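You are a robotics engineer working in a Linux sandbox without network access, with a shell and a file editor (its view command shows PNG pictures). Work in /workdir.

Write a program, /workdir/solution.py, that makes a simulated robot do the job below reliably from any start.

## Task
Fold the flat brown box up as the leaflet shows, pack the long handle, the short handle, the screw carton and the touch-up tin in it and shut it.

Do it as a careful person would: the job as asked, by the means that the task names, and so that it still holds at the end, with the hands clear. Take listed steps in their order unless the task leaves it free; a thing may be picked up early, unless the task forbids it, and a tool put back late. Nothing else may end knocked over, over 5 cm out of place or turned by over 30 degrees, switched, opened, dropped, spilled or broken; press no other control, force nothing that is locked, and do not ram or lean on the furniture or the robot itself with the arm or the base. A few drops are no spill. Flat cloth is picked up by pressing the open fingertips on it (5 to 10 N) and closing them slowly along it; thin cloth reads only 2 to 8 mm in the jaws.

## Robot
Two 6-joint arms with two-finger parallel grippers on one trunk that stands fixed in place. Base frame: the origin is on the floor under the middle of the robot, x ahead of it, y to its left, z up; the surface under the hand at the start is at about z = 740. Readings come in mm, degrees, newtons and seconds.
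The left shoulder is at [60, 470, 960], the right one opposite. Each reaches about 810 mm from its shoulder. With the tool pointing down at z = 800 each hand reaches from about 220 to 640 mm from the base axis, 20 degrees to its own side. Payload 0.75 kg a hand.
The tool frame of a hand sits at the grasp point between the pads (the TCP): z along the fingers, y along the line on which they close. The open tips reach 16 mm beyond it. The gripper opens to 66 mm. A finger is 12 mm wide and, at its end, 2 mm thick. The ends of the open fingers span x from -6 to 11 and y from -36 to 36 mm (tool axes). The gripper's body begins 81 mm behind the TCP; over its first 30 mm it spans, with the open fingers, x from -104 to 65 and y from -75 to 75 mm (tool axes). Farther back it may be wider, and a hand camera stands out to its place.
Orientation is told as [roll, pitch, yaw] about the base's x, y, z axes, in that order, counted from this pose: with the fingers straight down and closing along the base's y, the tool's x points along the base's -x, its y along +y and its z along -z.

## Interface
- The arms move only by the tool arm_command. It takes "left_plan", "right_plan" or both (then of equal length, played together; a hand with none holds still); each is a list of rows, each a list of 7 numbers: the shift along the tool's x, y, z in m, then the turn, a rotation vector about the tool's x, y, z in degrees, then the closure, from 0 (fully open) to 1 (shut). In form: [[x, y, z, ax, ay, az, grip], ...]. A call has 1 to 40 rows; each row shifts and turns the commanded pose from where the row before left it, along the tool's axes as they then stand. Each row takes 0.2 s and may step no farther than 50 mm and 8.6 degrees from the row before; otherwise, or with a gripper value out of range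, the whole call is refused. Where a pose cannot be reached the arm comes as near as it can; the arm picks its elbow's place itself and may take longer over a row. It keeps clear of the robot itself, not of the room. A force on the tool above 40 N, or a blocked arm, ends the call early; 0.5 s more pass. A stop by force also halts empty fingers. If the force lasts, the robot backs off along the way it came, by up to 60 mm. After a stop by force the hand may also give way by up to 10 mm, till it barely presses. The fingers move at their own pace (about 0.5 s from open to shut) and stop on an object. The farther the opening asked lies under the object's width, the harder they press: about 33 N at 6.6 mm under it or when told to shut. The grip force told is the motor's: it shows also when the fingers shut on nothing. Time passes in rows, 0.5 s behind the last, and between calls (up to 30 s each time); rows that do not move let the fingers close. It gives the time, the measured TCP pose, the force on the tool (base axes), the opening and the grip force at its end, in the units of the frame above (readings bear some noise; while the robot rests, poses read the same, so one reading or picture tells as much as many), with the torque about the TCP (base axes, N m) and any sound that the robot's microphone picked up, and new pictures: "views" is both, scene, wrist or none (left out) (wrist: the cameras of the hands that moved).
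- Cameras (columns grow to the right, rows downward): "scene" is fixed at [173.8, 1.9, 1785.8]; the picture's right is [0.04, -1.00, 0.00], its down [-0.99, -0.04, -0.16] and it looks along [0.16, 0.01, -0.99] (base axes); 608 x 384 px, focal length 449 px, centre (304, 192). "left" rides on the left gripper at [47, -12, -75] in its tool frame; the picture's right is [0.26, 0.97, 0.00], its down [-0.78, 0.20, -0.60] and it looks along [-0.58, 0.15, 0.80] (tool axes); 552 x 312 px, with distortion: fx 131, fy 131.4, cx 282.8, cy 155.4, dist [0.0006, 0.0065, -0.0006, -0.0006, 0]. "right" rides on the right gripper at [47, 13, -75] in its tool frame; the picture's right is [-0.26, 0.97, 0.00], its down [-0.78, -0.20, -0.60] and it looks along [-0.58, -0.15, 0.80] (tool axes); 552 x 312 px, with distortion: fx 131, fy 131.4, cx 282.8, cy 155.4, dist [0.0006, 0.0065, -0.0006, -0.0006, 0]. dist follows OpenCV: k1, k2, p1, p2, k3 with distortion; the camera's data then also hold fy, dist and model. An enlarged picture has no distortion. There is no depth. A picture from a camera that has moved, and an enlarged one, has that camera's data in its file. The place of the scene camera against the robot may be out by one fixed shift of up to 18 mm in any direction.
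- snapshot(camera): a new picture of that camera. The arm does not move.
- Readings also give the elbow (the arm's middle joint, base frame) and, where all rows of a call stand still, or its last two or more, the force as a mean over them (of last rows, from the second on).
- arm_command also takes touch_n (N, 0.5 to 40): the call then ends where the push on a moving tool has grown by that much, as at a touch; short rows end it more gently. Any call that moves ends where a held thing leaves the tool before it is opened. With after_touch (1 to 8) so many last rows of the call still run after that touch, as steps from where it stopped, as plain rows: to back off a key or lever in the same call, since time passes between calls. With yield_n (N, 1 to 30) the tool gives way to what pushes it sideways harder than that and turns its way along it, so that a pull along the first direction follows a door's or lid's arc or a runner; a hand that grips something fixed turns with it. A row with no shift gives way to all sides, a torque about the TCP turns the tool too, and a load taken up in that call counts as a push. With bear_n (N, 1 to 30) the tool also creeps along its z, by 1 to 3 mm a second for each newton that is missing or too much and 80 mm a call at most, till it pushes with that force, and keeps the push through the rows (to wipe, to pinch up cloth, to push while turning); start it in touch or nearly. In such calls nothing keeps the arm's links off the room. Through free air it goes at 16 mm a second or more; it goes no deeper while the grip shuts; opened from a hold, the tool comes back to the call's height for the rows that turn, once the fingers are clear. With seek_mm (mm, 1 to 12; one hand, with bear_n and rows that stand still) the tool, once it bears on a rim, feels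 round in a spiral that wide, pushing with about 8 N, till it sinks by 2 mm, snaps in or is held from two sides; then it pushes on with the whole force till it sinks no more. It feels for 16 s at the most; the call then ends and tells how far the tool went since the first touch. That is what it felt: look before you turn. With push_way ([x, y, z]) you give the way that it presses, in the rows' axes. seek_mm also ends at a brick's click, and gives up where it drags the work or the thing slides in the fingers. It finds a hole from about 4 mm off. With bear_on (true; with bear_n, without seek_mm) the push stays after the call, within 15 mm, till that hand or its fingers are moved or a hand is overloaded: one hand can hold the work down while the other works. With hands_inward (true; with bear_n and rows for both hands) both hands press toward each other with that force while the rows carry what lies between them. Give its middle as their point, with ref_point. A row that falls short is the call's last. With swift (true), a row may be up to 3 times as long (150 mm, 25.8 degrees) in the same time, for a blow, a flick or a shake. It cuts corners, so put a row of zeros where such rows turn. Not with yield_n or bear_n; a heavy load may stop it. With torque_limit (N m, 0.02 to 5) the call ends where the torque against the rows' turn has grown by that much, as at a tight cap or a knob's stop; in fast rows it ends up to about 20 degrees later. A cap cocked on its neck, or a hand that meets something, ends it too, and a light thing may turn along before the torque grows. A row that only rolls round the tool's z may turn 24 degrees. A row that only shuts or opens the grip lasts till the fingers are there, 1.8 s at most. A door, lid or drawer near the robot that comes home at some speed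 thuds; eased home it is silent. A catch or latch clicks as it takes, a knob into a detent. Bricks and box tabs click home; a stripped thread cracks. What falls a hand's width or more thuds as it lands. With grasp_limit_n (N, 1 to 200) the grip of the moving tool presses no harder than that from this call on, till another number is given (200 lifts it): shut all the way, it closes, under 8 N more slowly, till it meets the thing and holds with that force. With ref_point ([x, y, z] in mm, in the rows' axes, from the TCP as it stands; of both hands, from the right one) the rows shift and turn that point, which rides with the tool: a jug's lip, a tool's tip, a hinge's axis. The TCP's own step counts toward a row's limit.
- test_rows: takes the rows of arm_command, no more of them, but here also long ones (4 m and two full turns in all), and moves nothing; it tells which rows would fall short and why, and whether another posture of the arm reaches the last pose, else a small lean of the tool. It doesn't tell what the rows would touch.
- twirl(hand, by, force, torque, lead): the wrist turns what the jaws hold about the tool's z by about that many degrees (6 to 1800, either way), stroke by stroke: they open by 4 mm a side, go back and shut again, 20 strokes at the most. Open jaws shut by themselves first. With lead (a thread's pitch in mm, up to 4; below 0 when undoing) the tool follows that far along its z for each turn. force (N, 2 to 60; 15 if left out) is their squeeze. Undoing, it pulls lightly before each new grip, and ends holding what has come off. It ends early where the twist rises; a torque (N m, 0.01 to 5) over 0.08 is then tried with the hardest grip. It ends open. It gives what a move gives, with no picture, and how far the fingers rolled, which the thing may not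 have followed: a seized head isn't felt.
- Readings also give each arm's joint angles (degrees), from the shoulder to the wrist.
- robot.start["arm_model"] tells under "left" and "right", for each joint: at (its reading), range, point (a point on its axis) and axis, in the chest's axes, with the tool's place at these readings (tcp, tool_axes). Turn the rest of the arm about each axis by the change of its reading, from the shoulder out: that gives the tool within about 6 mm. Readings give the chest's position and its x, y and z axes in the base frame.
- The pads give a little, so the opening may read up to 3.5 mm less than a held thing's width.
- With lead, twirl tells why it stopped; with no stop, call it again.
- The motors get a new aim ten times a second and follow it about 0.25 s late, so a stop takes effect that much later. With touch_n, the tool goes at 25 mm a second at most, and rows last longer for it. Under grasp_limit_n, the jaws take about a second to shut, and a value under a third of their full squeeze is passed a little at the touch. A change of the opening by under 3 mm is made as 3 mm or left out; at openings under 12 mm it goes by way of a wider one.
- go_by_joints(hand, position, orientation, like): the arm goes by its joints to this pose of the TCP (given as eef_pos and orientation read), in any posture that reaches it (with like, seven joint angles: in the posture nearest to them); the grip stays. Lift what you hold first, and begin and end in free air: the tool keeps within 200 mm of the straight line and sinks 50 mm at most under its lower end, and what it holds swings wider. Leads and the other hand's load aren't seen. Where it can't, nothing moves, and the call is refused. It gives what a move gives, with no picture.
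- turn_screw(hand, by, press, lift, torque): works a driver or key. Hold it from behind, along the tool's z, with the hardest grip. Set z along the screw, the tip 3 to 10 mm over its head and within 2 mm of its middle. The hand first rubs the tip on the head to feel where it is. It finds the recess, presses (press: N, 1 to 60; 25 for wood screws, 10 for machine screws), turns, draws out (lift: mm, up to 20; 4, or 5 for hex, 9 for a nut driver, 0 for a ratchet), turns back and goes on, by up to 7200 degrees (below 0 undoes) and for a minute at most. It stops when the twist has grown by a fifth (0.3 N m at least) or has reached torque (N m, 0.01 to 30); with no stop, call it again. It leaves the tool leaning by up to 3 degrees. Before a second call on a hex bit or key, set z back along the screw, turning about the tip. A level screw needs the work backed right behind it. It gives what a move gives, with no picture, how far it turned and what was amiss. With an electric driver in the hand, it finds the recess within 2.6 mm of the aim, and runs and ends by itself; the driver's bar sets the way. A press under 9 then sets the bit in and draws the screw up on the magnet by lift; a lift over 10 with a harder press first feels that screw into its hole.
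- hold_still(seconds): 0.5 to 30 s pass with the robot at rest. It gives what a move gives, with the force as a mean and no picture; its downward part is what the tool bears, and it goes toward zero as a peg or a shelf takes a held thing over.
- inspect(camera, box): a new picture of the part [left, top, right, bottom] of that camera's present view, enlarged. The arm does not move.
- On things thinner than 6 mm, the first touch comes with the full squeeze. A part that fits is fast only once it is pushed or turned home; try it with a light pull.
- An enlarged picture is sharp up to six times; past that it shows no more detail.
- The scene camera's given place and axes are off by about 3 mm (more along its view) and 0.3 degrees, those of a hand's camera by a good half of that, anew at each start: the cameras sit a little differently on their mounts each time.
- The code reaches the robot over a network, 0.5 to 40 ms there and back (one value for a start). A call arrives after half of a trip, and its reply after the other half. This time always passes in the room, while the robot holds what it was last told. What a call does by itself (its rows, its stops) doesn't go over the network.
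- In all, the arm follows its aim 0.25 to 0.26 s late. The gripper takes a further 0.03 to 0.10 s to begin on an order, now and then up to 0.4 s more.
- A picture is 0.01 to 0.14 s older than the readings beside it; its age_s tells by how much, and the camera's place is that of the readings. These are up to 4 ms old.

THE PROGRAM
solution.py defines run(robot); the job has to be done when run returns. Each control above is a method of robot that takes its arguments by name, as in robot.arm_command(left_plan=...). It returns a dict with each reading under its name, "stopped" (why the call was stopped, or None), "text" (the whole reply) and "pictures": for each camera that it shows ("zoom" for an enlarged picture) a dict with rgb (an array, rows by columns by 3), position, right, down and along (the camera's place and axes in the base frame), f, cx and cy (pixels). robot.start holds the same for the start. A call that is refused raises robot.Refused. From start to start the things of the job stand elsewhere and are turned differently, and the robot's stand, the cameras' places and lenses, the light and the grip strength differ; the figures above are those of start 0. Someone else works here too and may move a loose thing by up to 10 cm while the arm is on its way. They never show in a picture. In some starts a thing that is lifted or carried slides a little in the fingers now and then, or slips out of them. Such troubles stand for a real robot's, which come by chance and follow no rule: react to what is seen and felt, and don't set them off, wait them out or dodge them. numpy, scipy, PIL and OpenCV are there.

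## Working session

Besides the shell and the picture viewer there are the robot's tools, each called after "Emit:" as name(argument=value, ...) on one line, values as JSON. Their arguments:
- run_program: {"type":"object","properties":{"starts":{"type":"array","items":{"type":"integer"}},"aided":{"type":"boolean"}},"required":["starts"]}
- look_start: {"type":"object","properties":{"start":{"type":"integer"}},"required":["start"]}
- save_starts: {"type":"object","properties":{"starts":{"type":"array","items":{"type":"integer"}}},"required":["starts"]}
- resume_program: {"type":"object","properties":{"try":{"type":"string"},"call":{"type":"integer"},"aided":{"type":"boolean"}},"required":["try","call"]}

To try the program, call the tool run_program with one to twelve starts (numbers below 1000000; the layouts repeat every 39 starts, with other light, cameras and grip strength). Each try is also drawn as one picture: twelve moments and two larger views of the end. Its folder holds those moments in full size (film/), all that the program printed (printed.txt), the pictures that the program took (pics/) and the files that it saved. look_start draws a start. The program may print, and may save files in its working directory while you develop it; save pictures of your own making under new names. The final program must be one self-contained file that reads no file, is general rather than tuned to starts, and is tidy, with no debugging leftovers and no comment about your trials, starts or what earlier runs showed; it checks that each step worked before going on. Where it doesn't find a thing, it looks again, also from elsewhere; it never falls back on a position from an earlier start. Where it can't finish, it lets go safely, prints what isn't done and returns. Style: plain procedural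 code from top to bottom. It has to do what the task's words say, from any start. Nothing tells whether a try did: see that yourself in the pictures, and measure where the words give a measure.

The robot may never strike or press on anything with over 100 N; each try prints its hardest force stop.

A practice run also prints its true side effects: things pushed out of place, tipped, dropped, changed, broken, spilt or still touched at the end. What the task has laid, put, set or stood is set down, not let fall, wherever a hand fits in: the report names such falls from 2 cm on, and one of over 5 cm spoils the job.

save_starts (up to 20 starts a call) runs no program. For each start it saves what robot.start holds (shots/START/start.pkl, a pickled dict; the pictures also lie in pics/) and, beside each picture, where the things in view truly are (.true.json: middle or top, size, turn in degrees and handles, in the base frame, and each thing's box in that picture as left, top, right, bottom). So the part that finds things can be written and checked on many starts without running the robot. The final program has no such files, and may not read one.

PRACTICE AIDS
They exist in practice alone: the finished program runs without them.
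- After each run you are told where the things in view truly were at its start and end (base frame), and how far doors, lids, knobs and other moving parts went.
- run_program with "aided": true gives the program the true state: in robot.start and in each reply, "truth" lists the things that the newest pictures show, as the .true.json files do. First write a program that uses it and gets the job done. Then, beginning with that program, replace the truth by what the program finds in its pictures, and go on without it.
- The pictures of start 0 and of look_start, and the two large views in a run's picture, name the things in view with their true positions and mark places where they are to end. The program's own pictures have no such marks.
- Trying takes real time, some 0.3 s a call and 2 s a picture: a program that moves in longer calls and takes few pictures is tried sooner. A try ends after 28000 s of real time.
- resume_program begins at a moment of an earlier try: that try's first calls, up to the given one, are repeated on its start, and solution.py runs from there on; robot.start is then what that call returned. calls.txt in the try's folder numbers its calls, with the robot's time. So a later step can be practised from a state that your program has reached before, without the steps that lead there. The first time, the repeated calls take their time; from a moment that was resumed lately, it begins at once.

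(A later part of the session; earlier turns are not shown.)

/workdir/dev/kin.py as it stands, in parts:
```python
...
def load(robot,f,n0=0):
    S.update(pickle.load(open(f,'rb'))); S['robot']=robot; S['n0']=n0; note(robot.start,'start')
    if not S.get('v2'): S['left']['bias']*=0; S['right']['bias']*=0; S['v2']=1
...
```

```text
truly, at the end (base frame, mm): flat brown box middle [415.0, -60.0, 741.0], turned -3.0 degrees; flat brown box inside top [415.0, -58.0, 743.0], turned -3.0 degrees; flat brown box wall top middle [411.0, -148.0, 790.0], turned to 85.3 degrees (shut 90.0, open 0.0); flat brown box front wall middle [411.0, -152.0, 766.0], turned to 89.4 degrees (shut 90.0, open 0.0); flat brown box inner wall middle [411.0, -144.0, 766.0], turned to 93.8 degrees (shut 90.0, open 0.0); flat brown box lid flap middle [411.0, -141.0, 763.0], turned to 87.9 degrees (shut 90.0, open 0.0); flat brown box lid middle [415.0, -55.0, 786.0], turned to 92.3 degrees (shut 90.0, open 0.0); flat brown box right lid wing middle [510.0, -62.0, 768.0], turned to 97.0 degrees (shut 90.0, open 0.0); flat brown box left lid wing middle [319.0, -53.0, 767.0], turned to 93.1 degrees (shut 90.0, open 0.0); flat brown box right side middle [517.0, -65.0, 766.0], turned to 89.4 degrees (shut 90.0, open 0.0); flat brown box left side middle [314.0, -55.0, 766.0], turned to 91.6 degrees (shut 90.0, open 0.0); flat brown box back wall middle [419.0, 32.0, 766.0], turned to 89.9 degrees (shut 90.0, open 0.0); flat brown box left back ear middle [345.0, 31.0, 765.0], turned to 92.5 degrees (shut 90.0, open 0.0); flat brown box right back ear middle [494.0, 25.0, 766.0], turned to 90.1 degrees (shut 90.0, open 0.0); leaflet middle [772.0, 228.0, 873.0], turned -99.0 degrees
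truly, parts that move: flat brown box left front ear turns from 90 (shut) to 0 (open) degrees: -0 at the start, -28.4 to 157.6 on the way, 89.6 at the end; flat brown box left side turns from 90 (shut) to 0 (open) degrees: 0 at the start, 0 to 148.8 on the way, 91.6 at the end; flat brown box front wall turns from 90 (shut) to 0 (open) degrees: -0 at the start, -0 to 90.6 on the way, 89.4 at the end; flat brown box wall top turns from 90 (shut) to 0 (open) degrees: -0 at the start, -0 to 92.6 on the way, 85.3 at the end; flat brown box inner wall turns from 90 (shut) to 0 (open) degrees: 0 at the start, 0 to 109.9 on the way, 93.8 at the end; flat brown box left back ear turns from 90 (shut) to 0 (open) degrees: 0 at the start, -28.6 to 172 on the way, 92.5 at the end; flat brown box back wall turns from 90 (shut) to 0 (open) degrees: -0 at the start, -3.4 to 90.7 on the way, 89.9 at the end; flat brown box right front ear turns from 90 (shut) to 0 (open) degrees: -0 at the start, -17.5 to 147.8 on the way, 89.6 at the end
The box is folded, packed and shut.

start 3027: the program ran to its end; ended at 1110 s after 461 calls; force stops 0; side effects: none; picture: runs/124_start3027/film.png
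truly, at the start (base frame, mm): flat brown box middle [407.0, 173.0, 741.0], turned 22.0 degrees; long handle middle [417.0, -127.0, 748.0], turned 146.0 degrees; flat brown box inside top [407.0, 175.0, 743.0], turned 22.0 degrees; short handle middle [409.0, -273.0, 748.0], turned 8.0 degrees; screw carton middle [264.0, -201.0, 750.0], turned 20.0 degrees; touch-up tin middle [541.0, -144.0, 751.0], turned 104.0 degrees; flat brown box left side middle [291.0, 126.0, 741.0], turned to 0.0 degrees (shut 90.0, open 0.0); flat brown box front wall middle [451.0, 66.0, 741.0], turned to -0.0 degrees (shut 90.0, open 0.0); flat brown box back wall middle [364.0, 281.0, 741.0], turned to -0.0 degrees (shut 90.0, open 0.0); flat brown box wall top middle [461.0, 41.0, 741.0], turned to -0.0 degrees (shut 90.0, open 0.0); flat brown box right side middle [524.0, 221.0, 741.0], turned to 0.0 degrees (shut 90.0, open 0.0); flat brown box left back ear middle [248.0, 233.0, 741.0], turned to 0.0 degrees (shut 90.0, open 0.0); flat brown box left front ear middle [335.0, 17.0, 741.0], turned to -0.0 degrees (shut 90.0, open 0.0); flat brown box inner wall middle [471.0, 16.0, 741.0], turned to 0.0 degrees (shut 90.0, open 0.0); flat brown box right back ear middle [480.0, 327.0, 741.0], turned to 0.0 degrees (shut 90.0, open 0.0); flat brown box right front ear middle [568.0, 112.0, 741.0], turned to -0.0 degrees (shut 90.0, open 0.0)
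truly, at the end (base frame, mm): flat brown box middle [409.0, -70.0, 741.0], turned -4.0 degrees; flat brown box inside top [409.0, -69.0, 743.0], turned -4.0 degrees; flat brown box wall top middle [403.0, -159.0, 790.0], turned to 82.7 degrees (shut 90.0, open 0.0); flat brown box front wall middle [403.0, -162.0, 766.0], turned to 89.5 degrees (shut 90.0, open 0.0); flat brown box lid flap middle [403.0, -151.0, 770.0], turned to 87.6 degrees (shut 90.0, open 0.0); flat brown box inner wall middle [403.0, -155.0, 767.0], turned to 96.4 degrees (shut 90.0, open 0.0); flat brown box lid middle [409.0, -64.0, 789.0], turned to 92.1 degrees (shut 90.0, open 0.0); flat brown box right lid wing middle [503.0, -73.0, 771.0], turned to 98.1 degrees (shut 90.0, open 0.0); flat brown box right side middle [510.0, -77.0, 766.0], turned to 89.6 degrees (shut 90.0, open 0.0); flat brown box left lid wing middle [313.0, -61.0, 771.0], turned to 93.3 degrees (shut 90.0, open 0.0); flat brown box left side middle [308.0, -64.0, 766.0], turned to 91.5 degrees (shut 90.0, open 0.0); flat brown box back wall middle [415.0, 22.0, 766.0], turned to 87.9 degrees (shut 90.0, open 0.0); flat brown box left back ear middle [340.0, 20.0, 765.0], turned to 95.9 degrees (shut 90.0, open 0.0); flat brown box right back ear middle [489.0, 11.0, 766.0], turned to 93.9 degrees (shut 90.0, open 0.0); leaflet middle [702.0, 85.0, 873.0], turned -86.0 degrees; packed carton middle [765.0, -352.0, 890.0], turned -95.0 degrees
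truly, parts that move: flat brown box left side turns from 90 (shut) to 0 (open) degrees: 0 at the start, 0 to 148.8 on the way, 91.5 at the end; flat brown box front wall turns from 90 (shut) to 0 (open) degrees: -0 at the start, -0 to 90.6 on the way, 89.5 at the end; flat brown box back wall turns from 90 (shut) to 0 (open) degrees: -0 at the start, -1.2 to 90.7 on the way, 87.9 at the end; flat brown box wall top turns from 90 (shut) to 0 (open) degrees: -0 at the start, -0 to 90.5 on the way, 82.7 at the end; flat brown box right side turns from 90 (shut) to 0 (open) degrees: 0 at the start, 0 to 154.2 on the way, 89.6 at the end; flat brown box left back ear turns from 90 (shut) to 0 (open) degrees: 0 at the start, -28.4 to 172 on the way, 95.9 at the end; flat brown box left front ear turns from 90 (shut) to 0 (open) degrees: -0 at the start, -28.2 to 155.8 on the way, 89.6 at the end; flat brown box inner wall turns from 90 (shut) to 0 (open) degrees: 0 at the start, 0 to 110.4 on the way, 96.4 at the end
The box is folded, packed and shut.

start 3028: the program ran to its end; ended at 1083 s after 466 calls; force stops 0; side effects: none; picture: runs/124_start3028/film.png
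truly, at the start (base frame, mm): flat brown box middle [417.0, 227.0, 741.0], turned -16.0 degrees; long handle middle [321.0, -147.0, 748.0], turned 75.0 degrees; flat brown box inside top [417.0, 228.0, 743.0], turned -16.0 degrees; short handle middle [445.0, -88.0, 748.0], turned -141.0 degrees; screw carton middle [577.0, -134.0, 750.0], turned -175.0 degrees; touch-up tin middle [428.0, -287.0, 751.0], turned 18.0 degrees; flat brown box left front ear middle [264.0, 148.0, 741.0], turned to -0.0 degrees (shut 90.0, open 0.0); flat brown box front wall middle [385.0, 115.0, 741.0], turned to -0.0 degrees (shut 90.0, open 0.0); flat brown box wall top middle [378.0, 89.0, 741.0], turned to -0.0 degrees (shut 90.0, open 0.0); flat brown box inner wall middle [371.0, 63.0, 741.0], turned to 0.0 degrees (shut 90.0, open 0.0); flat brown box left side middle [296.0, 261.0, 741.0], turned to 0.0 degrees (shut 90.0, open 0.0); flat brown box right front ear middle [506.0, 80.0, 741.0], turned to -0.0 degrees (shut 90.0, open 0.0); flat brown box right side middle [538.0, 193.0, 741.0], turned to 0.0 degrees (shut 90.0, open 0.0); flat brown box left back ear middle [327.0, 372.0, 741.0], turned to 0.0 degrees (shut 90.0, open 0.0); flat brown box back wall middle [448.0, 338.0, 741.0], turned to -0.0 degrees (shut 90.0, open 0.0); flat brown box right back ear middle [569.0, 304.0, 741.0], turned to 0.0 degrees (shut 90.0, open 0.0)
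truly, at the end (base frame, mm): flat brown box middle [404.0, -64.0, 741.0], turned -3.0 degrees; flat brown box inside top [404.0, -63.0, 743.0], turned -3.0 degrees; flat brown box wall top middle [399.0, -153.0, 790.0], turned to 86.2 degrees (shut 90.0, open 0.0); flat brown box front wall middle [399.0, -156.0, 766.0], turned to 89.4 degrees (shut 90.0, open 0.0); flat brown box lid flap middle [400.0, -145.0, 769.0], turned to 87.6 degrees (shut 90.0, open 0.0); flat brown box inner wall middle [400.0, -149.0, 766.0], turned to 92.9 degrees (shut 90.0, open 0.0); flat brown box lid middle [404.0, -58.0, 789.0], turned to 92.2 degrees (shut 90.0, open 0.0); flat brown box right lid wing middle [498.0, -66.0, 771.0], turned to 98.0 degrees (shut 90.0, open 0.0); flat brown box right side middle [506.0, -70.0, 766.0], turned to 89.6 degrees (shut 90.0, open 0.0); flat brown box left lid wing middle [308.0, -56.0, 771.0], turned to 92.6 degrees (shut 90.0, open 0.0); flat brown box left side middle [303.0, -59.0, 766.0], turned to 91.5 degrees (shut 90.0, open 0.0); flat brown box back wall middle [409.0, 28.0, 766.0], turned to 88.0 degrees (shut 90.0, open 0.0); flat brown box left back ear middle [335.0, 25.0, 765.0], turned to 96.4 degrees (shut 90.0, open 0.0); flat brown box right back ear middle [483.0, 18.0, 766.0], turned to 94.2 degrees (shut 90.0, open 0.0); leaflet middle [756.0, 146.0, 873.0], turned -83.0 degrees; packed carton middle [815.0, -302.0, 890.0], turned -95.0 degrees
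truly, parts that move: flat brown box left front ear turns from 90 (shut) to 0 (open) degrees: -0 at the start, -22.8 to 157.1 on the way, 89.6 at the end; flat brown box front wall turns from 90 (shut) to 0 (open) degrees: -0 at the start, -0 to 90.6 on the way, 89.4 at the end; flat brown box wall top turns from 90 (shut) to 0 (open) degrees: -0 at the start, -0.1 to 97.2 on the way, 86.2 at the end; flat brown box inner wall turns from 90 (shut) to 0 (open) degrees: 0 at the start, 0 to 109.5 on the way, 92.9 at the end; flat brown box left side turns from 90 (shut) to 0 (open) degrees: 0 at the start, 0 to 146.5 on the way, 91.5 at the end; flat brown box right front ear turns from 90 (shut) to 0 (open) degrees: -0 at the start, -24.2 to 145.6 on the way, 89.6 at the end; flat brown box right side turns from 90 (shut) to 0 (open) degrees: 0 at the start, 0 to 147 on the way, 89.6 at the end; flat brown box left back ear turns from 90 (shut) to 0 (open) degrees: 0 at the start, -23 to 172 on the way, 96.4 at the end
Moving the screw carton: the jaws did not close on the screw carton
The box is folded, packed and shut.

start 3029: the program ran to its end; ended at 1089 s after 485 calls; force stops 0; side effects: none; picture: runs/124_start3029/film.png
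truly, at the start (base frame, mm): flat brown box middle [256.0, 125.0, 741.0], turned -2.0 degrees; long handle middle [453.0, -326.0, 748.0], turned -159.0 degrees; flat brown box inside top [256.0, 126.0, 743.0], turned -2.0 degrees; short handle middle [360.0, -191.0, 748.0], turned -96.0 degrees; screw carton middle [224.0, -145.0, 750.0], turned -151.0 degrees; touch-up tin middle [263.0, -356.0, 751.0], turned 106.0 degrees; flat brown box wall top middle [251.0, -18.0, 741.0], turned to -0.0 degrees (shut 90.0, open 0.0); flat brown box front wall middle [252.0, 9.0, 741.0], turned to -0.0 degrees (shut 90.0, open 0.0); flat brown box inner wall middle [250.0, -45.0, 741.0], turned to 0.0 degrees (shut 90.0, open 0.0); flat brown box right front ear middle [378.0, 3.0, 741.0], turned to -0.0 degrees (shut 90.0, open 0.0); flat brown box right side middle [382.0, 121.0, 741.0], turned to 0.0 degrees (shut 90.0, open 0.0); flat brown box back wall middle [260.0, 240.0, 741.0], turned to -0.0 degrees (shut 90.0, open 0.0); flat brown box right back ear middle [385.0, 236.0, 741.0], turned to 0.0 degrees (shut 90.0, open 0.0); packed carton middle [715.0, -352.0, 890.0], turned -95.0 degrees; packed carton middle [715.0, -360.0, 790.0], turned -86.0 degrees; flat brown box lid middle [264.0, 351.0, 741.0], turned to 0.0 degrees (shut 90.0, open 0.0)
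truly, at the end (base frame, mm): flat brown box middle [388.0, -63.0, 741.0], turned -2.0 degrees; flat brown box inside top [388.0, -62.0, 743.0], turned -2.0 degrees; screw carton middle [368.0, -106.0, 753.0], turned -2.0 degrees; flat brown box wall top middle [385.0, -152.0, 790.0], turned to 82.7 degrees (shut 90.0, open 0.0); flat brown box front wall middle [385.0, -155.0, 766.0], turned to 89.5 degrees (shut 90.0, open 0.0); flat brown box inner wall middle [385.0, -148.0, 767.0], turned to 96.3 degrees (shut 90.0, open 0.0); flat brown box lid flap middle [385.0, -144.0, 765.0], turned to 87.0 degrees (shut 90.0, open 0.0); flat brown box right front ear middle [457.0, -154.0, 766.0], turned to 89.6 degrees (shut 90.0, open 0.0); flat brown box lid middle [388.0, -57.0, 787.0], turned to 93.0 degrees (shut 90.0, open 0.0); flat brown box right lid wing middle [482.0, -63.0, 768.0], turned to 97.2 degrees (shut 90.0, open 0.0); flat brown box right side middle [489.0, -67.0, 766.0], turned to 89.6 degrees (shut 90.0, open 0.0); flat brown box left lid wing middle [292.0, -57.0, 768.0], turned to 93.6 degrees (shut 90.0, open 0.0); flat brown box left side middle [287.0, -60.0, 766.0], turned to 91.6 degrees (shut 90.0, open 0.0); leaflet middle [654.0, 191.0, 873.0], turned -91.0 degrees; flat brown box back wall middle [391.0, 29.0, 766.0], turned to 88.8 degrees (shut 90.0, open 0.0); flat brown box left back ear middle [316.0, 24.0, 765.0], turned to 97.0 degrees (shut 90.0, open 0.0)
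truly, parts that move: flat brown box wall top turns from 90 (shut) to 0 (open) degrees: -0 at the start, -0 to 86.2 on the way, 82.7 at the end; flat brown box front wall turns from 90 (shut) to 0 (open) degrees: -0 at the start, -0 to 90.6 on the way, 89.5 at the end; flat brown box inner wall turns from 90 (shut) to 0 (open) degrees: 0 at the start, 0 to 110.8 on the way, 96.3 at the end; flat brown box right front ear turns from 90 (shut) to 0 (open) degrees: -0 at the start, -18.3 to 149.1 on the way, 89.6 at the end; flat brown box right side turns from 90 (shut) to 0 (open) degrees: 0 at the start, 0 to 144.8 on the way, 89.6 at the end; flat brown box back wall turns from 90 (shut) to 0 (open) degrees: -0 at the start, -2 to 90.8 on the way, 88.8 at the end; flat brown box right back ear turns from 90 (shut) to 0 (open) degrees: 0 at the start, -18.6 to 172 on the way, 96 at the end; flat brown box lid turns from 90 (shut) to 0 (open) degrees: 0 at the start, -2 to 93 on the way, 93 at the end
Moving the short handle: the jaws did not close on the short handle
The box is folded, packed and shut.

start 3030: the program ran to its end; ended at 1047 s after 442 calls; force stops 0; side effects: none; picture: runs/124_start3030/film.png
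truly, at the start (base frame, mm): flat brown box middle [371.0, 148.0, 741.0], turned 7.0 degrees; long handle middle [557.0, -128.0, 748.0], turned 176.0 degrees; flat brown box inside top [371.0, 149.0, 743.0], turned 7.0 degrees; short handle middle [368.0, -127.0, 748.0], turned 27.0 degrees; screw carton middle [304.0, -224.0, 750.0], turned 141.0 degrees; touch-up tin middle [507.0, -63.0, 751.0], turned -155.0 degrees; flat brown box left side middle [247.0, 133.0, 741.0], turned to 0.0 degrees (shut 90.0, open 0.0); flat brown box front wall middle [385.0, 33.0, 741.0], turned to -0.0 degrees (shut 90.0, open 0.0); flat brown box inner wall middle [391.0, -21.0, 741.0], turned to 0.0 degrees (shut 90.0, open 0.0); flat brown box left front ear middle [260.0, 16.0, 741.0], turned to -0.0 degrees (shut 90.0, open 0.0); flat brown box wall top middle [388.0, 6.0, 741.0], turned to -0.0 degrees (shut 90.0, open 0.0); flat brown box back wall middle [358.0, 263.0, 741.0], turned to -0.0 degrees (shut 90.0, open 0.0); flat brown box left back ear middle [233.0, 247.0, 741.0], turned to 0.0 degrees (shut 90.0, open 0.0); flat brown box right side middle [496.0, 162.0, 741.0], turned to 0.0 degrees (shut 90.0, open 0.0); flat brown box right front ear middle [510.0, 46.0, 741.0], turned to -0.0 degrees (shut 90.0, open 0.0); flat brown box right back ear middle [482.0, 277.0, 741.0], turned to 0.0 degrees (shut 90.0, open 0.0)
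truly, at the end (base frame, mm): flat brown box middle [402.0, -60.0, 741.0], turned -1.0 degrees; long handle middle [402.0, -3.0, 751.0], turned 179.0 degrees; flat brown box inside top [402.0, -58.0, 743.0], turned -1.0 degrees; flat brown box wall top middle [400.0, -148.0, 790.0], turned to 84.4 degrees (shut 90.0, open 0.0); flat brown box front wall middle [400.0, -152.0, 766.0], turned to 89.4 degrees (shut 90.0, open 0.0); flat brown box lid flap middle [400.0, -140.0, 769.0], turned to 87.6 degrees (shut 90.0, open 0.0); flat brown box inner wall middle [400.0, -145.0, 767.0], turned to 94.7 degrees (shut 90.0, open 0.0); flat brown box lid middle [402.0, -53.0, 789.0], turned to 92.2 degrees (shut 90.0, open 0.0); flat brown box right lid wing middle [496.0, -59.0, 771.0], turned to 98.0 degrees (shut 90.0, open 0.0); flat brown box right side middle [503.0, -62.0, 766.0], turned to 89.6 degrees (shut 90.0, open 0.0); flat brown box left lid wing middle [306.0, -54.0, 770.0], turned to 93.4 degrees (shut 90.0, open 0.0); flat brown box left side middle [301.0, -58.0, 766.0], turned to 91.5 degrees (shut 90.0, open 0.0); flat brown box back wall middle [404.0, 32.0, 766.0], turned to 88.1 degrees (shut 90.0, open 0.0); flat brown box left back ear middle [329.0, 27.0, 765.0], turned to 96.9 degrees (shut 90.0, open 0.0); flat brown box right back ear middle [478.0, 24.0, 766.0], turned to 95.0 degrees (shut 90.0, open 0.0); leaflet middle [719.0, 267.0, 873.0], turned -81.0 degrees
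truly, parts that move: flat brown box left side turns from 90 (shut) to 0 (open) degrees: 0 at the start, 0 to 148 on the way, 91.5 at the end; flat brown box front wall turns from 90 (shut) to 0 (open) degrees: -0 at the start, -0 to 90.6 on the way, 89.4 at the end; flat brown box inner wall turns from 90 (shut) to 0 (open) degrees: 0 at the start, 0 to 110.7 on the way, 94.7 at the end; flat brown box left front ear turns from 90 (shut) to 0 (open) degrees: -0 at the start, -26.8 to 157.2 on the way, 89.6 at the end; flat brown box wall top turns from 90 (shut) to 0 (open) degrees: -0 at the start, -0 to 88.5 on the way, 84.4 at the end; flat brown box back wall turns from 90 (shut) to 0 (open) degrees: -0 at the start, -0 to 90.7 on the way, 88.1 at the end; flat brown box left back ear turns from 90 (shut) to 0 (open) degrees: 0 at the start, -27.1 to 172 on the way, 96.9 at the end; flat brown box right side turns from 90 (shut) to 0 (open) degrees: 0 at the start, 0 to 145.5 on the way, 89.6 at the end
The box is folded, packed and shut.

start 3031: the program ran to its end; ended at 1174 s after 510 calls; force stops 0; side effects: none; picture: runs/124_start3031/film.png
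truly, at the start (base frame, mm): flat brown box middle [407.0, 261.0, 741.0], turned 27.0 degrees; long handle middle [375.0, -19.0, 748.0], turned -51.0 degrees; flat brown box inside top [406.0, 262.0, 743.0], turned 27.0 degrees; short handle middle [509.0, -120.0, 748.0], turned 19.0 degrees; screw carton middle [258.0, -82.0, 750.0], turned -16.0 degrees; touch-up tin middle [359.0, -249.0, 751.0], turned 127.0 degrees; flat brown box left side middle [295.0, 203.0, 741.0], turned to 0.0 degrees (shut 90.0, open 0.0); flat brown box left front ear middle [349.0, 99.0, 741.0], turned to -0.0 degrees (shut 90.0, open 0.0); flat brown box front wall middle [460.0, 158.0, 741.0], turned to -0.0 degrees (shut 90.0, open 0.0); flat brown box wall top middle [472.0, 133.0, 741.0], turned to -0.0 degrees (shut 90.0, open 0.0); flat brown box left back ear middle [243.0, 306.0, 741.0], turned to 0.0 degrees (shut 90.0, open 0.0); flat brown box back wall middle [354.0, 364.0, 741.0], turned to -0.0 degrees (shut 90.0, open 0.0); flat brown box inner wall middle [485.0, 109.0, 741.0], turned to 0.0 degrees (shut 90.0, open 0.0); flat brown box right side middle [519.0, 318.0, 741.0], turned to 0.0 degrees (shut 90.0, open 0.0); flat brown box right front ear middle [572.0, 214.0, 741.0], turned to -0.0 degrees (shut 90.0, open 0.0); flat brown box right back ear middle [466.0, 420.0, 741.0], turned to 0.0 degrees (shut 90.0, open 0.0)
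truly, at the end (base frame, mm): flat brown box middle [406.0, -53.0, 741.0], turned -4.0 degrees; flat brown box inside top [406.0, -51.0, 743.0], turned -4.0 degrees; flat brown box wall top middle [400.0, -141.0, 790.0], turned to 86.8 degrees (shut 90.0, open 0.0); flat brown box front wall middle [399.0, -144.0, 766.0], turned to 89.4 degrees (shut 90.0, open 0.0); flat brown box lid flap middle [400.0, -133.0, 769.0], turned to 87.4 degrees (shut 90.0, open 0.0); flat brown box inner wall middle [400.0, -137.0, 766.0], turned to 92.4 degrees (shut 90.0, open 0.0); flat brown box lid middle [406.0, -46.0, 789.0], turned to 92.4 degrees (shut 90.0, open 0.0); flat brown box right lid wing middle [500.0, -56.0, 770.0], turned to 98.2 degrees (shut 90.0, open 0.0); flat brown box right side middle [507.0, -60.0, 766.0], turned to 89.6 degrees (shut 90.0, open 0.0); flat brown box left lid wing middle [311.0, -42.0, 770.0], turned to 93.7 degrees (shut 90.0, open 0.0); flat brown box left side middle [305.0, -45.0, 766.0], turned to 91.5 degrees (shut 90.0, open 0.0); flat brown box back wall middle [413.0, 39.0, 766.0], turned to 88.0 degrees (shut 90.0, open 0.0); flat brown box left back ear middle [338.0, 38.0, 765.0], turned to 96.2 degrees (shut 90.0, open 0.0); flat brown box right back ear middle [487.0, 28.0, 766.0], turned to 94.3 degrees (shut 90.0, open 0.0); leaflet middle [712.0, 163.0, 873.0], turned -99.0 degrees; packed carton middle [765.0, -252.0, 890.0], turned -95.0 degrees
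truly, parts that move: flat brown box left side turns from 90 (shut) to 0 (open) degrees: 0 at the start, 0 to 148.7 on the way, 91.5 at the end; flat brown box left front ear turns from 90 (shut) to 0 (open) degrees: -0 at the start, -27.9 to 160.1 on the way, 89.6 at the end; flat brown box front wall turns from 90 (shut) to 0 (open) degrees: -0 at the start, -0 to 90.6 on the way, 89.4 at the end; flat brown box wall top turns from 90 (shut) to 0 (open) degrees: -0 at the start, -0 to 97.4 on the way, 86.8 at the end; flat brown box left back ear turns from 90 (shut) to 0 (open) degrees: 0 at the start, -28 to 172 on the way, 96.2 at the end; flat brown box back wall turns from 90 (shut) to 0 (open) degrees: -0 at the start, -3.7 to 90.7 on the way, 88 at the end; flat brown box inner wall turns from 90 (shut) to 0 (open) degrees: 0 at the start, 0 to 110 on the way, 92.4 at the end; flat brown box right side turns from 90 (shut) to 0 (open) degrees: 0 at the start, 0 to 144.9 on the way, 89.6 at the end
Moving the short handle: the short handle is not where it was
Moving the screw carton: the screw carton is not where it was
Moving the screw carton: the screw carton is not where it was
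The box is folded, packed and shut.

start 3032: the program ran to its end; ended at 1116 s after 466 calls; force stops 0; side effects: none; picture: runs/124_start3032/film.png
truly, at the start (base frame, mm): flat brown box middle [333.0, 310.0, 741.0], turned -17.0 degrees; long handle middle [246.0, -39.0, 748.0], turned -84.0 degrees; flat brown box inside top [334.0, 312.0, 743.0], turned -17.0 degrees; short handle middle [522.0, -10.0, 748.0], turned 49.0 degrees; screw carton middle [363.0, -202.0, 750.0], turned -46.0 degrees; touch-up tin middle [405.0, 20.0, 751.0], turned -82.0 degrees; flat brown box front wall middle [300.0, 199.0, 741.0], turned to -0.0 degrees (shut 90.0, open 0.0); flat brown box right side middle [454.0, 274.0, 741.0], turned to 0.0 degrees (shut 90.0, open 0.0); flat brown box right front ear middle [419.0, 161.0, 741.0], turned to -0.0 degrees (shut 90.0, open 0.0); flat brown box wall top middle [292.0, 173.0, 741.0], turned to -0.0 degrees (shut 90.0, open 0.0); flat brown box inner wall middle [284.0, 147.0, 741.0], turned to 0.0 degrees (shut 90.0, open 0.0); flat brown box back wall middle [367.0, 421.0, 741.0], turned to -0.0 degrees (shut 90.0, open 0.0); flat brown box right back ear middle [487.0, 384.0, 741.0], turned to 0.0 degrees (shut 90.0, open 0.0); flat brown box left side middle [213.0, 347.0, 741.0], turned to 0.0 degrees (shut 90.0, open 0.0); flat brown box left front ear middle [179.0, 234.0, 741.0], turned to -0.0 degrees (shut 90.0, open 0.0); leaflet middle [669.0, 285.0, 873.0], turned -89.0 degrees
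truly, at the end (base frame, mm): flat brown box middle [394.0, -53.0, 741.0], turned -1.0 degrees; flat brown box inside top [395.0, -51.0, 743.0], turned -1.0 degrees; short handle middle [362.0, -53.0, 751.0], turned -1.0 degrees; flat brown box wall top middle [393.0, -141.0, 790.0], turned to 82.7 degrees (shut 90.0, open 0.0); flat brown box front wall middle [393.0, -144.0, 766.0], turned to 89.5 degrees (shut 90.0, open 0.0); flat brown box lid flap middle [393.0, -133.0, 770.0], turned to 87.7 degrees (shut 90.0, open 0.0); flat brown box inner wall middle [393.0, -137.0, 767.0], turned to 96.3 degrees (shut 90.0, open 0.0); flat brown box lid middle [395.0, -46.0, 790.0], turned to 92.0 degrees (shut 90.0, open 0.0); flat brown box right lid wing middle [489.0, -51.0, 771.0], turned to 97.4 degrees (shut 90.0, open 0.0); flat brown box left lid wing middle [299.0, -47.0, 771.0], turned to 93.7 degrees (shut 90.0, open 0.0); flat brown box right side middle [496.0, -54.0, 766.0], turned to 89.6 degrees (shut 90.0, open 0.0); flat brown box left side middle [294.0, -51.0, 766.0], turned to 91.5 degrees (shut 90.0, open 0.0); leaflet middle [669.0, 285.0, 873.0], turned -89.0 degrees; flat brown box back wall middle [396.0, 40.0, 766.0], turned to 87.9 degrees (shut 90.0, open 0.0); packed carton middle [715.0, -202.0, 890.0], turned -95.0 degrees; flat brown box left back ear middle [322.0, 34.0, 765.0], turned to 95.7 degrees (shut 90.0, open 0.0)
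truly, parts that move: flat brown box front wall turns from 90 (shut) to 0 (open) degrees: -0 at the start, -0 to 90.6 on the way, 89.5 at the end; flat brown box right side turns from 90 (shut) to 0 (open) degrees: 0 at the start, 0 to 144.7 on the way, 89.6 at the end; flat brown box right front ear turns from 90 (shut) to 0 (open) degrees: -0 at the start, -18.4 to 147 on the way, 89.6 at the end; flat brown box wall top turns from 90 (shut) to 0 (open) degrees: -0 at the start, -0.1 to 87.5 on the way, 82.7 at the end; flat brown box inner wall turns from 90 (shut) to 0 (open) degrees: 0 at the start, 0 to 110.8 on the way, 96.3 at the end; flat brown box back wall turns from 90 (shut) to 0 (open) degrees: -0 at the start, -2.5 to 90.7 on the way, 87.9 at the end; flat brown box right back ear turns from 90 (shut) to 0 (open) degrees: 0 at the start, -18.6 to 172 on the way, 94.1 at the end; flat brown box left side turns from 90 (shut) to 0 (open) degrees: 0 at the start, 0 to 148.8 on the way, 91.5 at the end
The box is folded, packed and shut.
```

```bash
cd /workdir && cp solution.py fallback_124.py && ls runs/124_start3021 runs/124_start3021/film | head -40; ls runs/124_start3021/pics | tail -6; cat > dev/check.py <<'EOF'
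import sys,glob,json,cv2,numpy as np
n=sys.argv[1]; tiles=[]; ends=[]
for d in sorted(glob.glob(f'/workdir/runs/{n}_start*')):
    best=None
    for j in sorted(glob.glob(d+'/pics/*zoom*.json'),key=lambda p:int(p.split('/')[-1].split('_')[0])):
        c=json.load(open(j)); p=c.get('position') or c.get('camera',{}).get('position')
        if p and 950<p[2]<1020 and -130<p[1]<20: best=j
    im=cv2.imread(best.replace('.json','.png')); im=cv2.resize(im,(320,260)); im=np.clip(im*(130/im.mean()),0,255).astype(np.uint8)
    cv2.putText(im,d[-4:]+' #'+best.split('/')[-1].split('_')[0],(4,16),0,.5,(0,255,255),2); tiles.append(im)
    f=cv2.imread(d+'/film.png'); e=cv2.resize(f[400:600,960:1280],(400,250)); cv2.putText(e,d[-4:],(340,16),0,.5,(0,255,255),2); ends.append(e)
grid=lambda t,k:np.vstack([np.hstack((t[i:i+k]+[t[0]*0]*k)[:k]) for i in range(0,len(t),k)])
cv2.imwrite(f'/workdir/dev/packed{n}.png',grid(tiles,4)); cv2.imwrite(f'/workdir/dev/end{n}.png',grid(ends,4))
EOF
python3 dev/check.py 124
```

```text
runs/124_start3021:
calls.txt
film
film.png
pics
printed.txt
solution.py

runs/124_start3021/film:
00_0s.png
01_37s.png
02_85s.png
03_124s.png
04_177s.png
05_258s.png
06_368s.png
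07_504s.png
08_706s.png
09_833s.png
10_978s.png
11_1100s.png
527_zoom.json
527_zoom.png
528_zoom.json
528_zoom.png
529_zoom.json
529_zoom.png
```

View /workdir/dev/packed124.png

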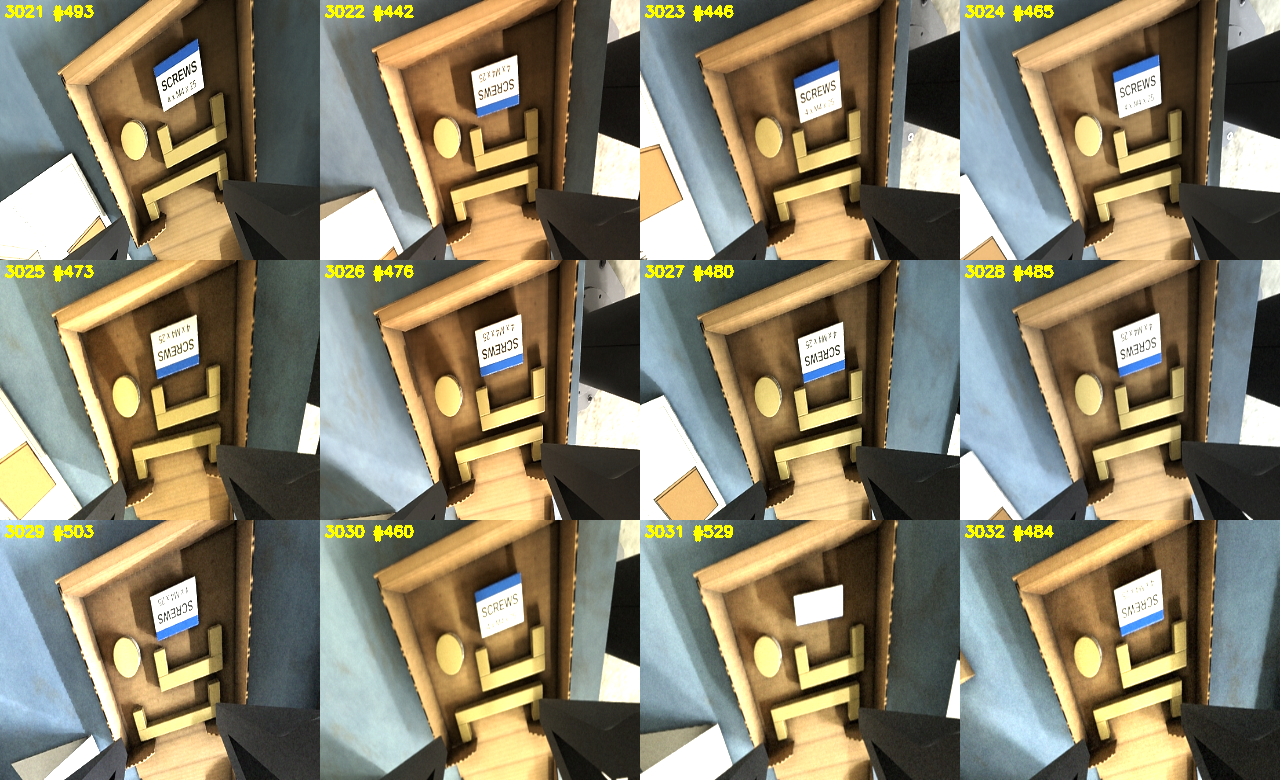

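View /workdir/dev/end124.png

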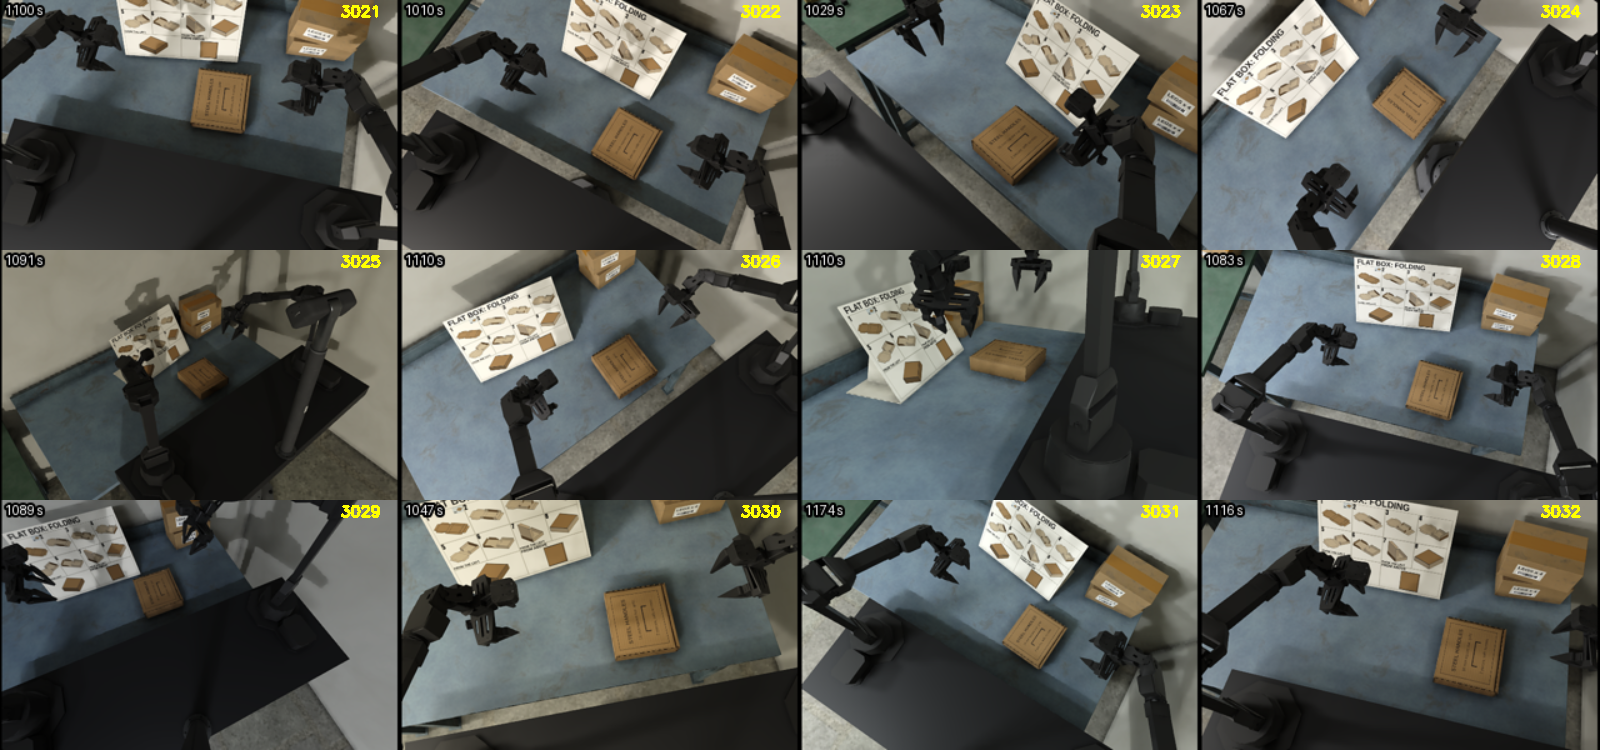

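```bash
cd /workdir && d=runs/124_start3031; grep -n -i -E 'stop|heard' $d/calls.txt | head; head -3 $d/calls.txt | cut -c1-200; python3 - <<'EOF'
import glob,json,cv2,numpy as np
d='/workdir/runs/124_start3031'
L=[]
for j in sorted(glob.glob(d+'/pics/*.json'),key=lambda p:int(p.split('/')[-1].split('_')[0])):
    c=json.load(open(j)); p=c.get('position')
    L.append((int(j.split('/')[-1].split('_')[0]),j.split('_')[-1][:-5],np.round(p).astype(int).tolist()))
print([l for l in L if l[2][1]<-20 and l[2][2]<1000 and l[0]<130 or l[0]>400 and l[2][2]<950])
print(len(L))
EOF
```

```text
1 2.4 s go_by_joints
2 4.9 s go_by_joints
3 6.2 s arm_command
[(21, 'right', [329, -65, 975]), (24, 'right', [328, -52, 925]), (25, 'right', [395, -62, 931]), (27, 'right', [357, -71, 922]), (30, 'right', [300, -30, 992]), (62, 'zoom', [550, -106, 913]), (76, 'zoom', [216, -55, 915]), (115, 'right', [332, -113, 939]), (117, 'right', [331, -98, 887]), (118, 'right', [398, -110, 897]), (120, 'right', [360, -121, 882]), (121, 'right', [312, -52, 848]), (122, 'right', [306, -77, 958]), (409, 'zoom', [490, -322, 913]), (430, 'zoom', [405, -332, 912]), (451, 'zoom', [320, -340, 915]), (471, 'zoom', [407, -357, 914]), (492, 'zoom', [352, -390, 915]), (511, 'zoom', [314, -232, 914])]
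192
```

View /workdir/runs/124_start3031/film.png

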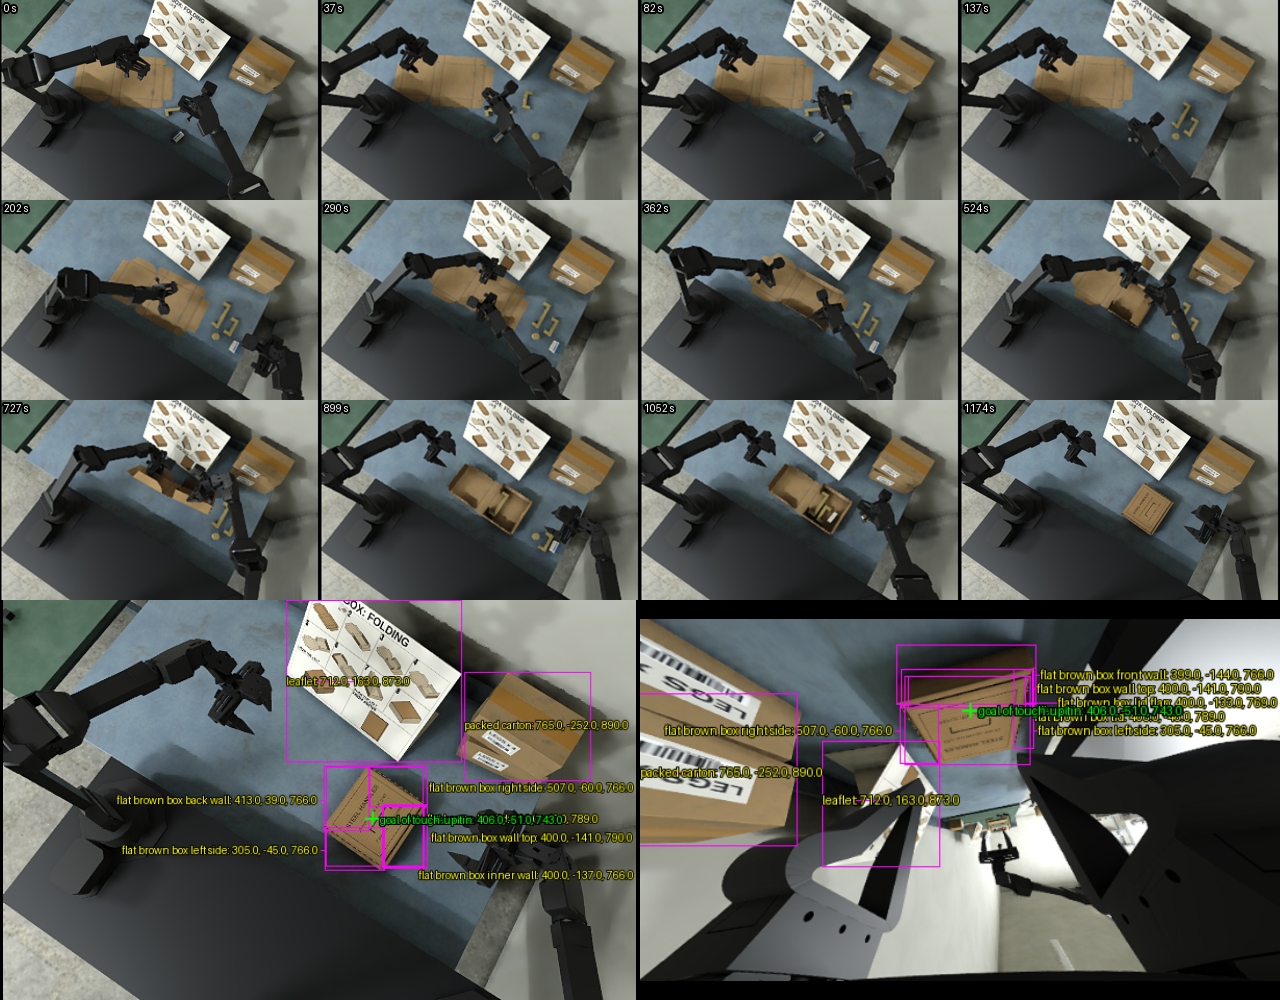

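```bash
cd /workdir && python3 - <<'EOF'
import glob,json,cv2,numpy as np
d='/workdir/runs/124_start3031'
t=[]
for j in sorted(glob.glob(d+'/pics/*.json'),key=lambda p:int(p.split('/')[-1].split('_')[0])):
    n=int(j.split('/')[-1].split('_')[0]); c=json.load(open(j)); p=c['position']
    if 440<n<535 and p[2]<1200 and p[1]<50:
        im=cv2.resize(cv2.imread(j[:-4]+'png'),(320,240)); cv2.putText(im,f'{n} {np.round(p).astype(int)}',(4,16),0,.5,(0,255,255),2); t.append(im)
print(len(t))
grid=lambda t,k:np.vstack([np.hstack((t[i:i+k]+[t[0]*0]*k)[:k]) for i in range(0,len(t),k)])
cv2.imwrite('dev/c3031.png',grid(t[:30],5))
EOF
sed -n '415,490p' runs/124_start3031/calls.txt | cut -c1-100 | awk '{printf "%s:%s:%s  ",$1,$2,substr($4,1,7)} END{print ""}'
```

```text
18
415:981.6:arm_com  416:981.6:inspect  417:984.9:test_ro  418:984.9:test_ro  419:988.3:arm_com  420:988.3:inspect  421:991.1:arm_com  422:992.1:arm_com  423:993.4:arm_com  424:994.8:arm_com  425:996.3:arm_com  426:999.5:arm_com  427:999.5:inspect  428:999.7:inspect  429:1000.0:inspect  430:1005.4:arm_com  431:1005.4:inspect  432:1009.6:arm_com  433:1009.6:inspect  434:1009.9:inspect  435:1012.2:arm_com  436:1012.3:inspect  437:1015.0:test_ro  438:1015.1:test_ro  439:1017.6:arm_com  440:1017.6:inspect  441:1021.7:arm_com  442:1024.2:arm_com  443:1025.4:arm_com  444:1027.7:arm_com  445:1030.2:arm_com  446:1030.3:inspect  447:1030.6:inspect  448:1033.0:arm_com  449:1033.0:inspect  450:1033.3:inspect  451:1036.2:arm_com  452:1038.3:arm_com  453:1038.4:inspect  454:1038.6:inspect  455:1038.9:inspect  456:1040.6:test_ro  457:1040.6:test_ro  458:1043.9:arm_com  459:1044.0:inspect  460:1046.7:arm_com  461:1049.2:arm_com  462:1050.4:arm_com  463:1052.3:arm_com  464:1054.9:arm_com  465:1054.9:inspect  466:1055.2:inspect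  467:1057.9:arm_com  468:1058.0:inspect  469:1058.2:inspect  470:1061.0:arm_com  471:1065.0:arm_com  472:1065.0:inspect  473:1065.4:inspect  474:1065.7:inspect  475:1071.2:arm_com  476:1071.3:inspect  477:1075.5:arm_com  478:1075.5:inspect  479:1075.8:inspect  480:1078.3:arm_com  481:1078.3:inspect  482:1086.7:arm_com  483:1090.8:arm_com  484:1093.7:arm_com  485:1102.3:arm_com  486:1103.2:arm_com  487:1108.8:arm_com  488:1111.3:arm_com  489:1114.5:arm_com  490:1114.5:inspect  
```

View /workdir/dev/c3031.png

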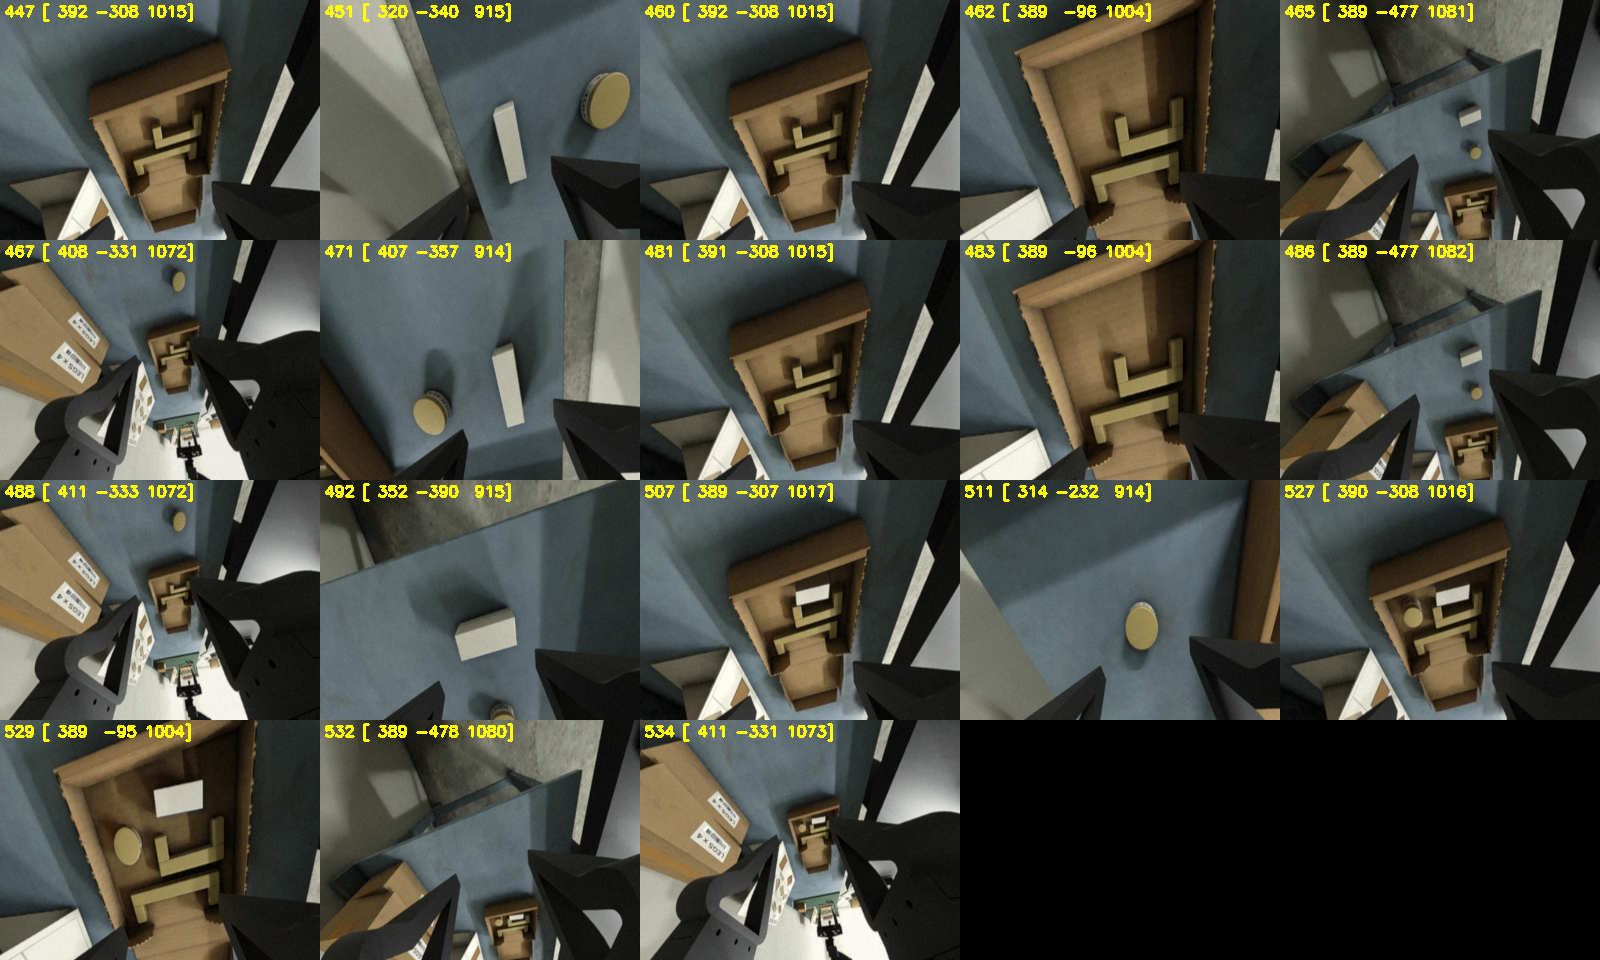

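```bash
cd /workdir && python3 - <<'EOF'
import glob,json,cv2,numpy as np
d='/workdir/runs/124_start3031'
t=[]
for j in sorted(glob.glob(d+'/pics/*.json'),key=lambda p:int(p.split('/')[-1].split('_')[0])):
    n=int(j.split('/')[-1].split('_')[0]); c=json.load(open(j)); p=c['position']
    if 400<n<446 and p[2]<1200 and p[1]<50:
        im=cv2.resize(cv2.imread(j[:-4]+'png'),(400,300)); cv2.putText(im,f'{n} {np.round(p).astype(int)}',(4,16),0,.5,(0,255,255),2); t.append(im)
print(len(t))
grid=lambda t,k:np.vstack([np.hstack((t[i:i+k]+[t[0]*0]*k)[:k]) for i in range(0,len(t),k)])
cv2.imwrite('dev/c3031.png',grid(t[:12],4))
EOF
sed -n '360,415p' runs/124_start3031/calls.txt | cut -c1-100 | awk '{printf "%s:%s:%s  ",$1,$2,substr($4,1,7)} END{print ""}'
```

```text
7
360:888.0:inspect  361:891.2:arm_com  362:892.1:arm_com  363:893.5:arm_com  364:894.8:arm_com  365:896.4:arm_com  366:899.3:arm_com  367:899.3:inspect  368:899.7:inspect  369:899.9:inspect  370:905.4:arm_com  371:905.4:inspect  372:909.6:arm_com  373:909.6:inspect  374:909.9:inspect  375:912.3:arm_com  376:912.3:inspect  377:917.4:test_ro  378:917.4:test_ro  379:920.7:arm_com  380:920.8:inspect  381:925.2:arm_com  382:927.8:arm_com  383:928.9:arm_com  384:937.5:arm_com  385:939.0:arm_com  386:941.6:arm_com  387:941.6:inspect  388:941.9:inspect  389:944.8:arm_com  390:944.8:inspect  391:945.1:inspect  392:948.8:arm_com  393:951.9:arm_com  394:951.9:inspect  395:952.2:inspect  396:952.4:inspect  397:954.1:test_ro  398:954.1:test_ro  399:957.5:arm_com  400:957.5:inspect  401:960.5:arm_com  402:961.5:arm_com  403:962.8:arm_com  404:964.2:arm_com  405:965.7:arm_com  406:968.7:arm_com  407:968.7:inspect  408:968.9:inspect  409:969.2:inspect  410:974.6:arm_com  411:974.7:inspect  412:978.9:arm_com  413:978.9:inspect  414:979.2:inspect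  415:981.6:arm_com  
```

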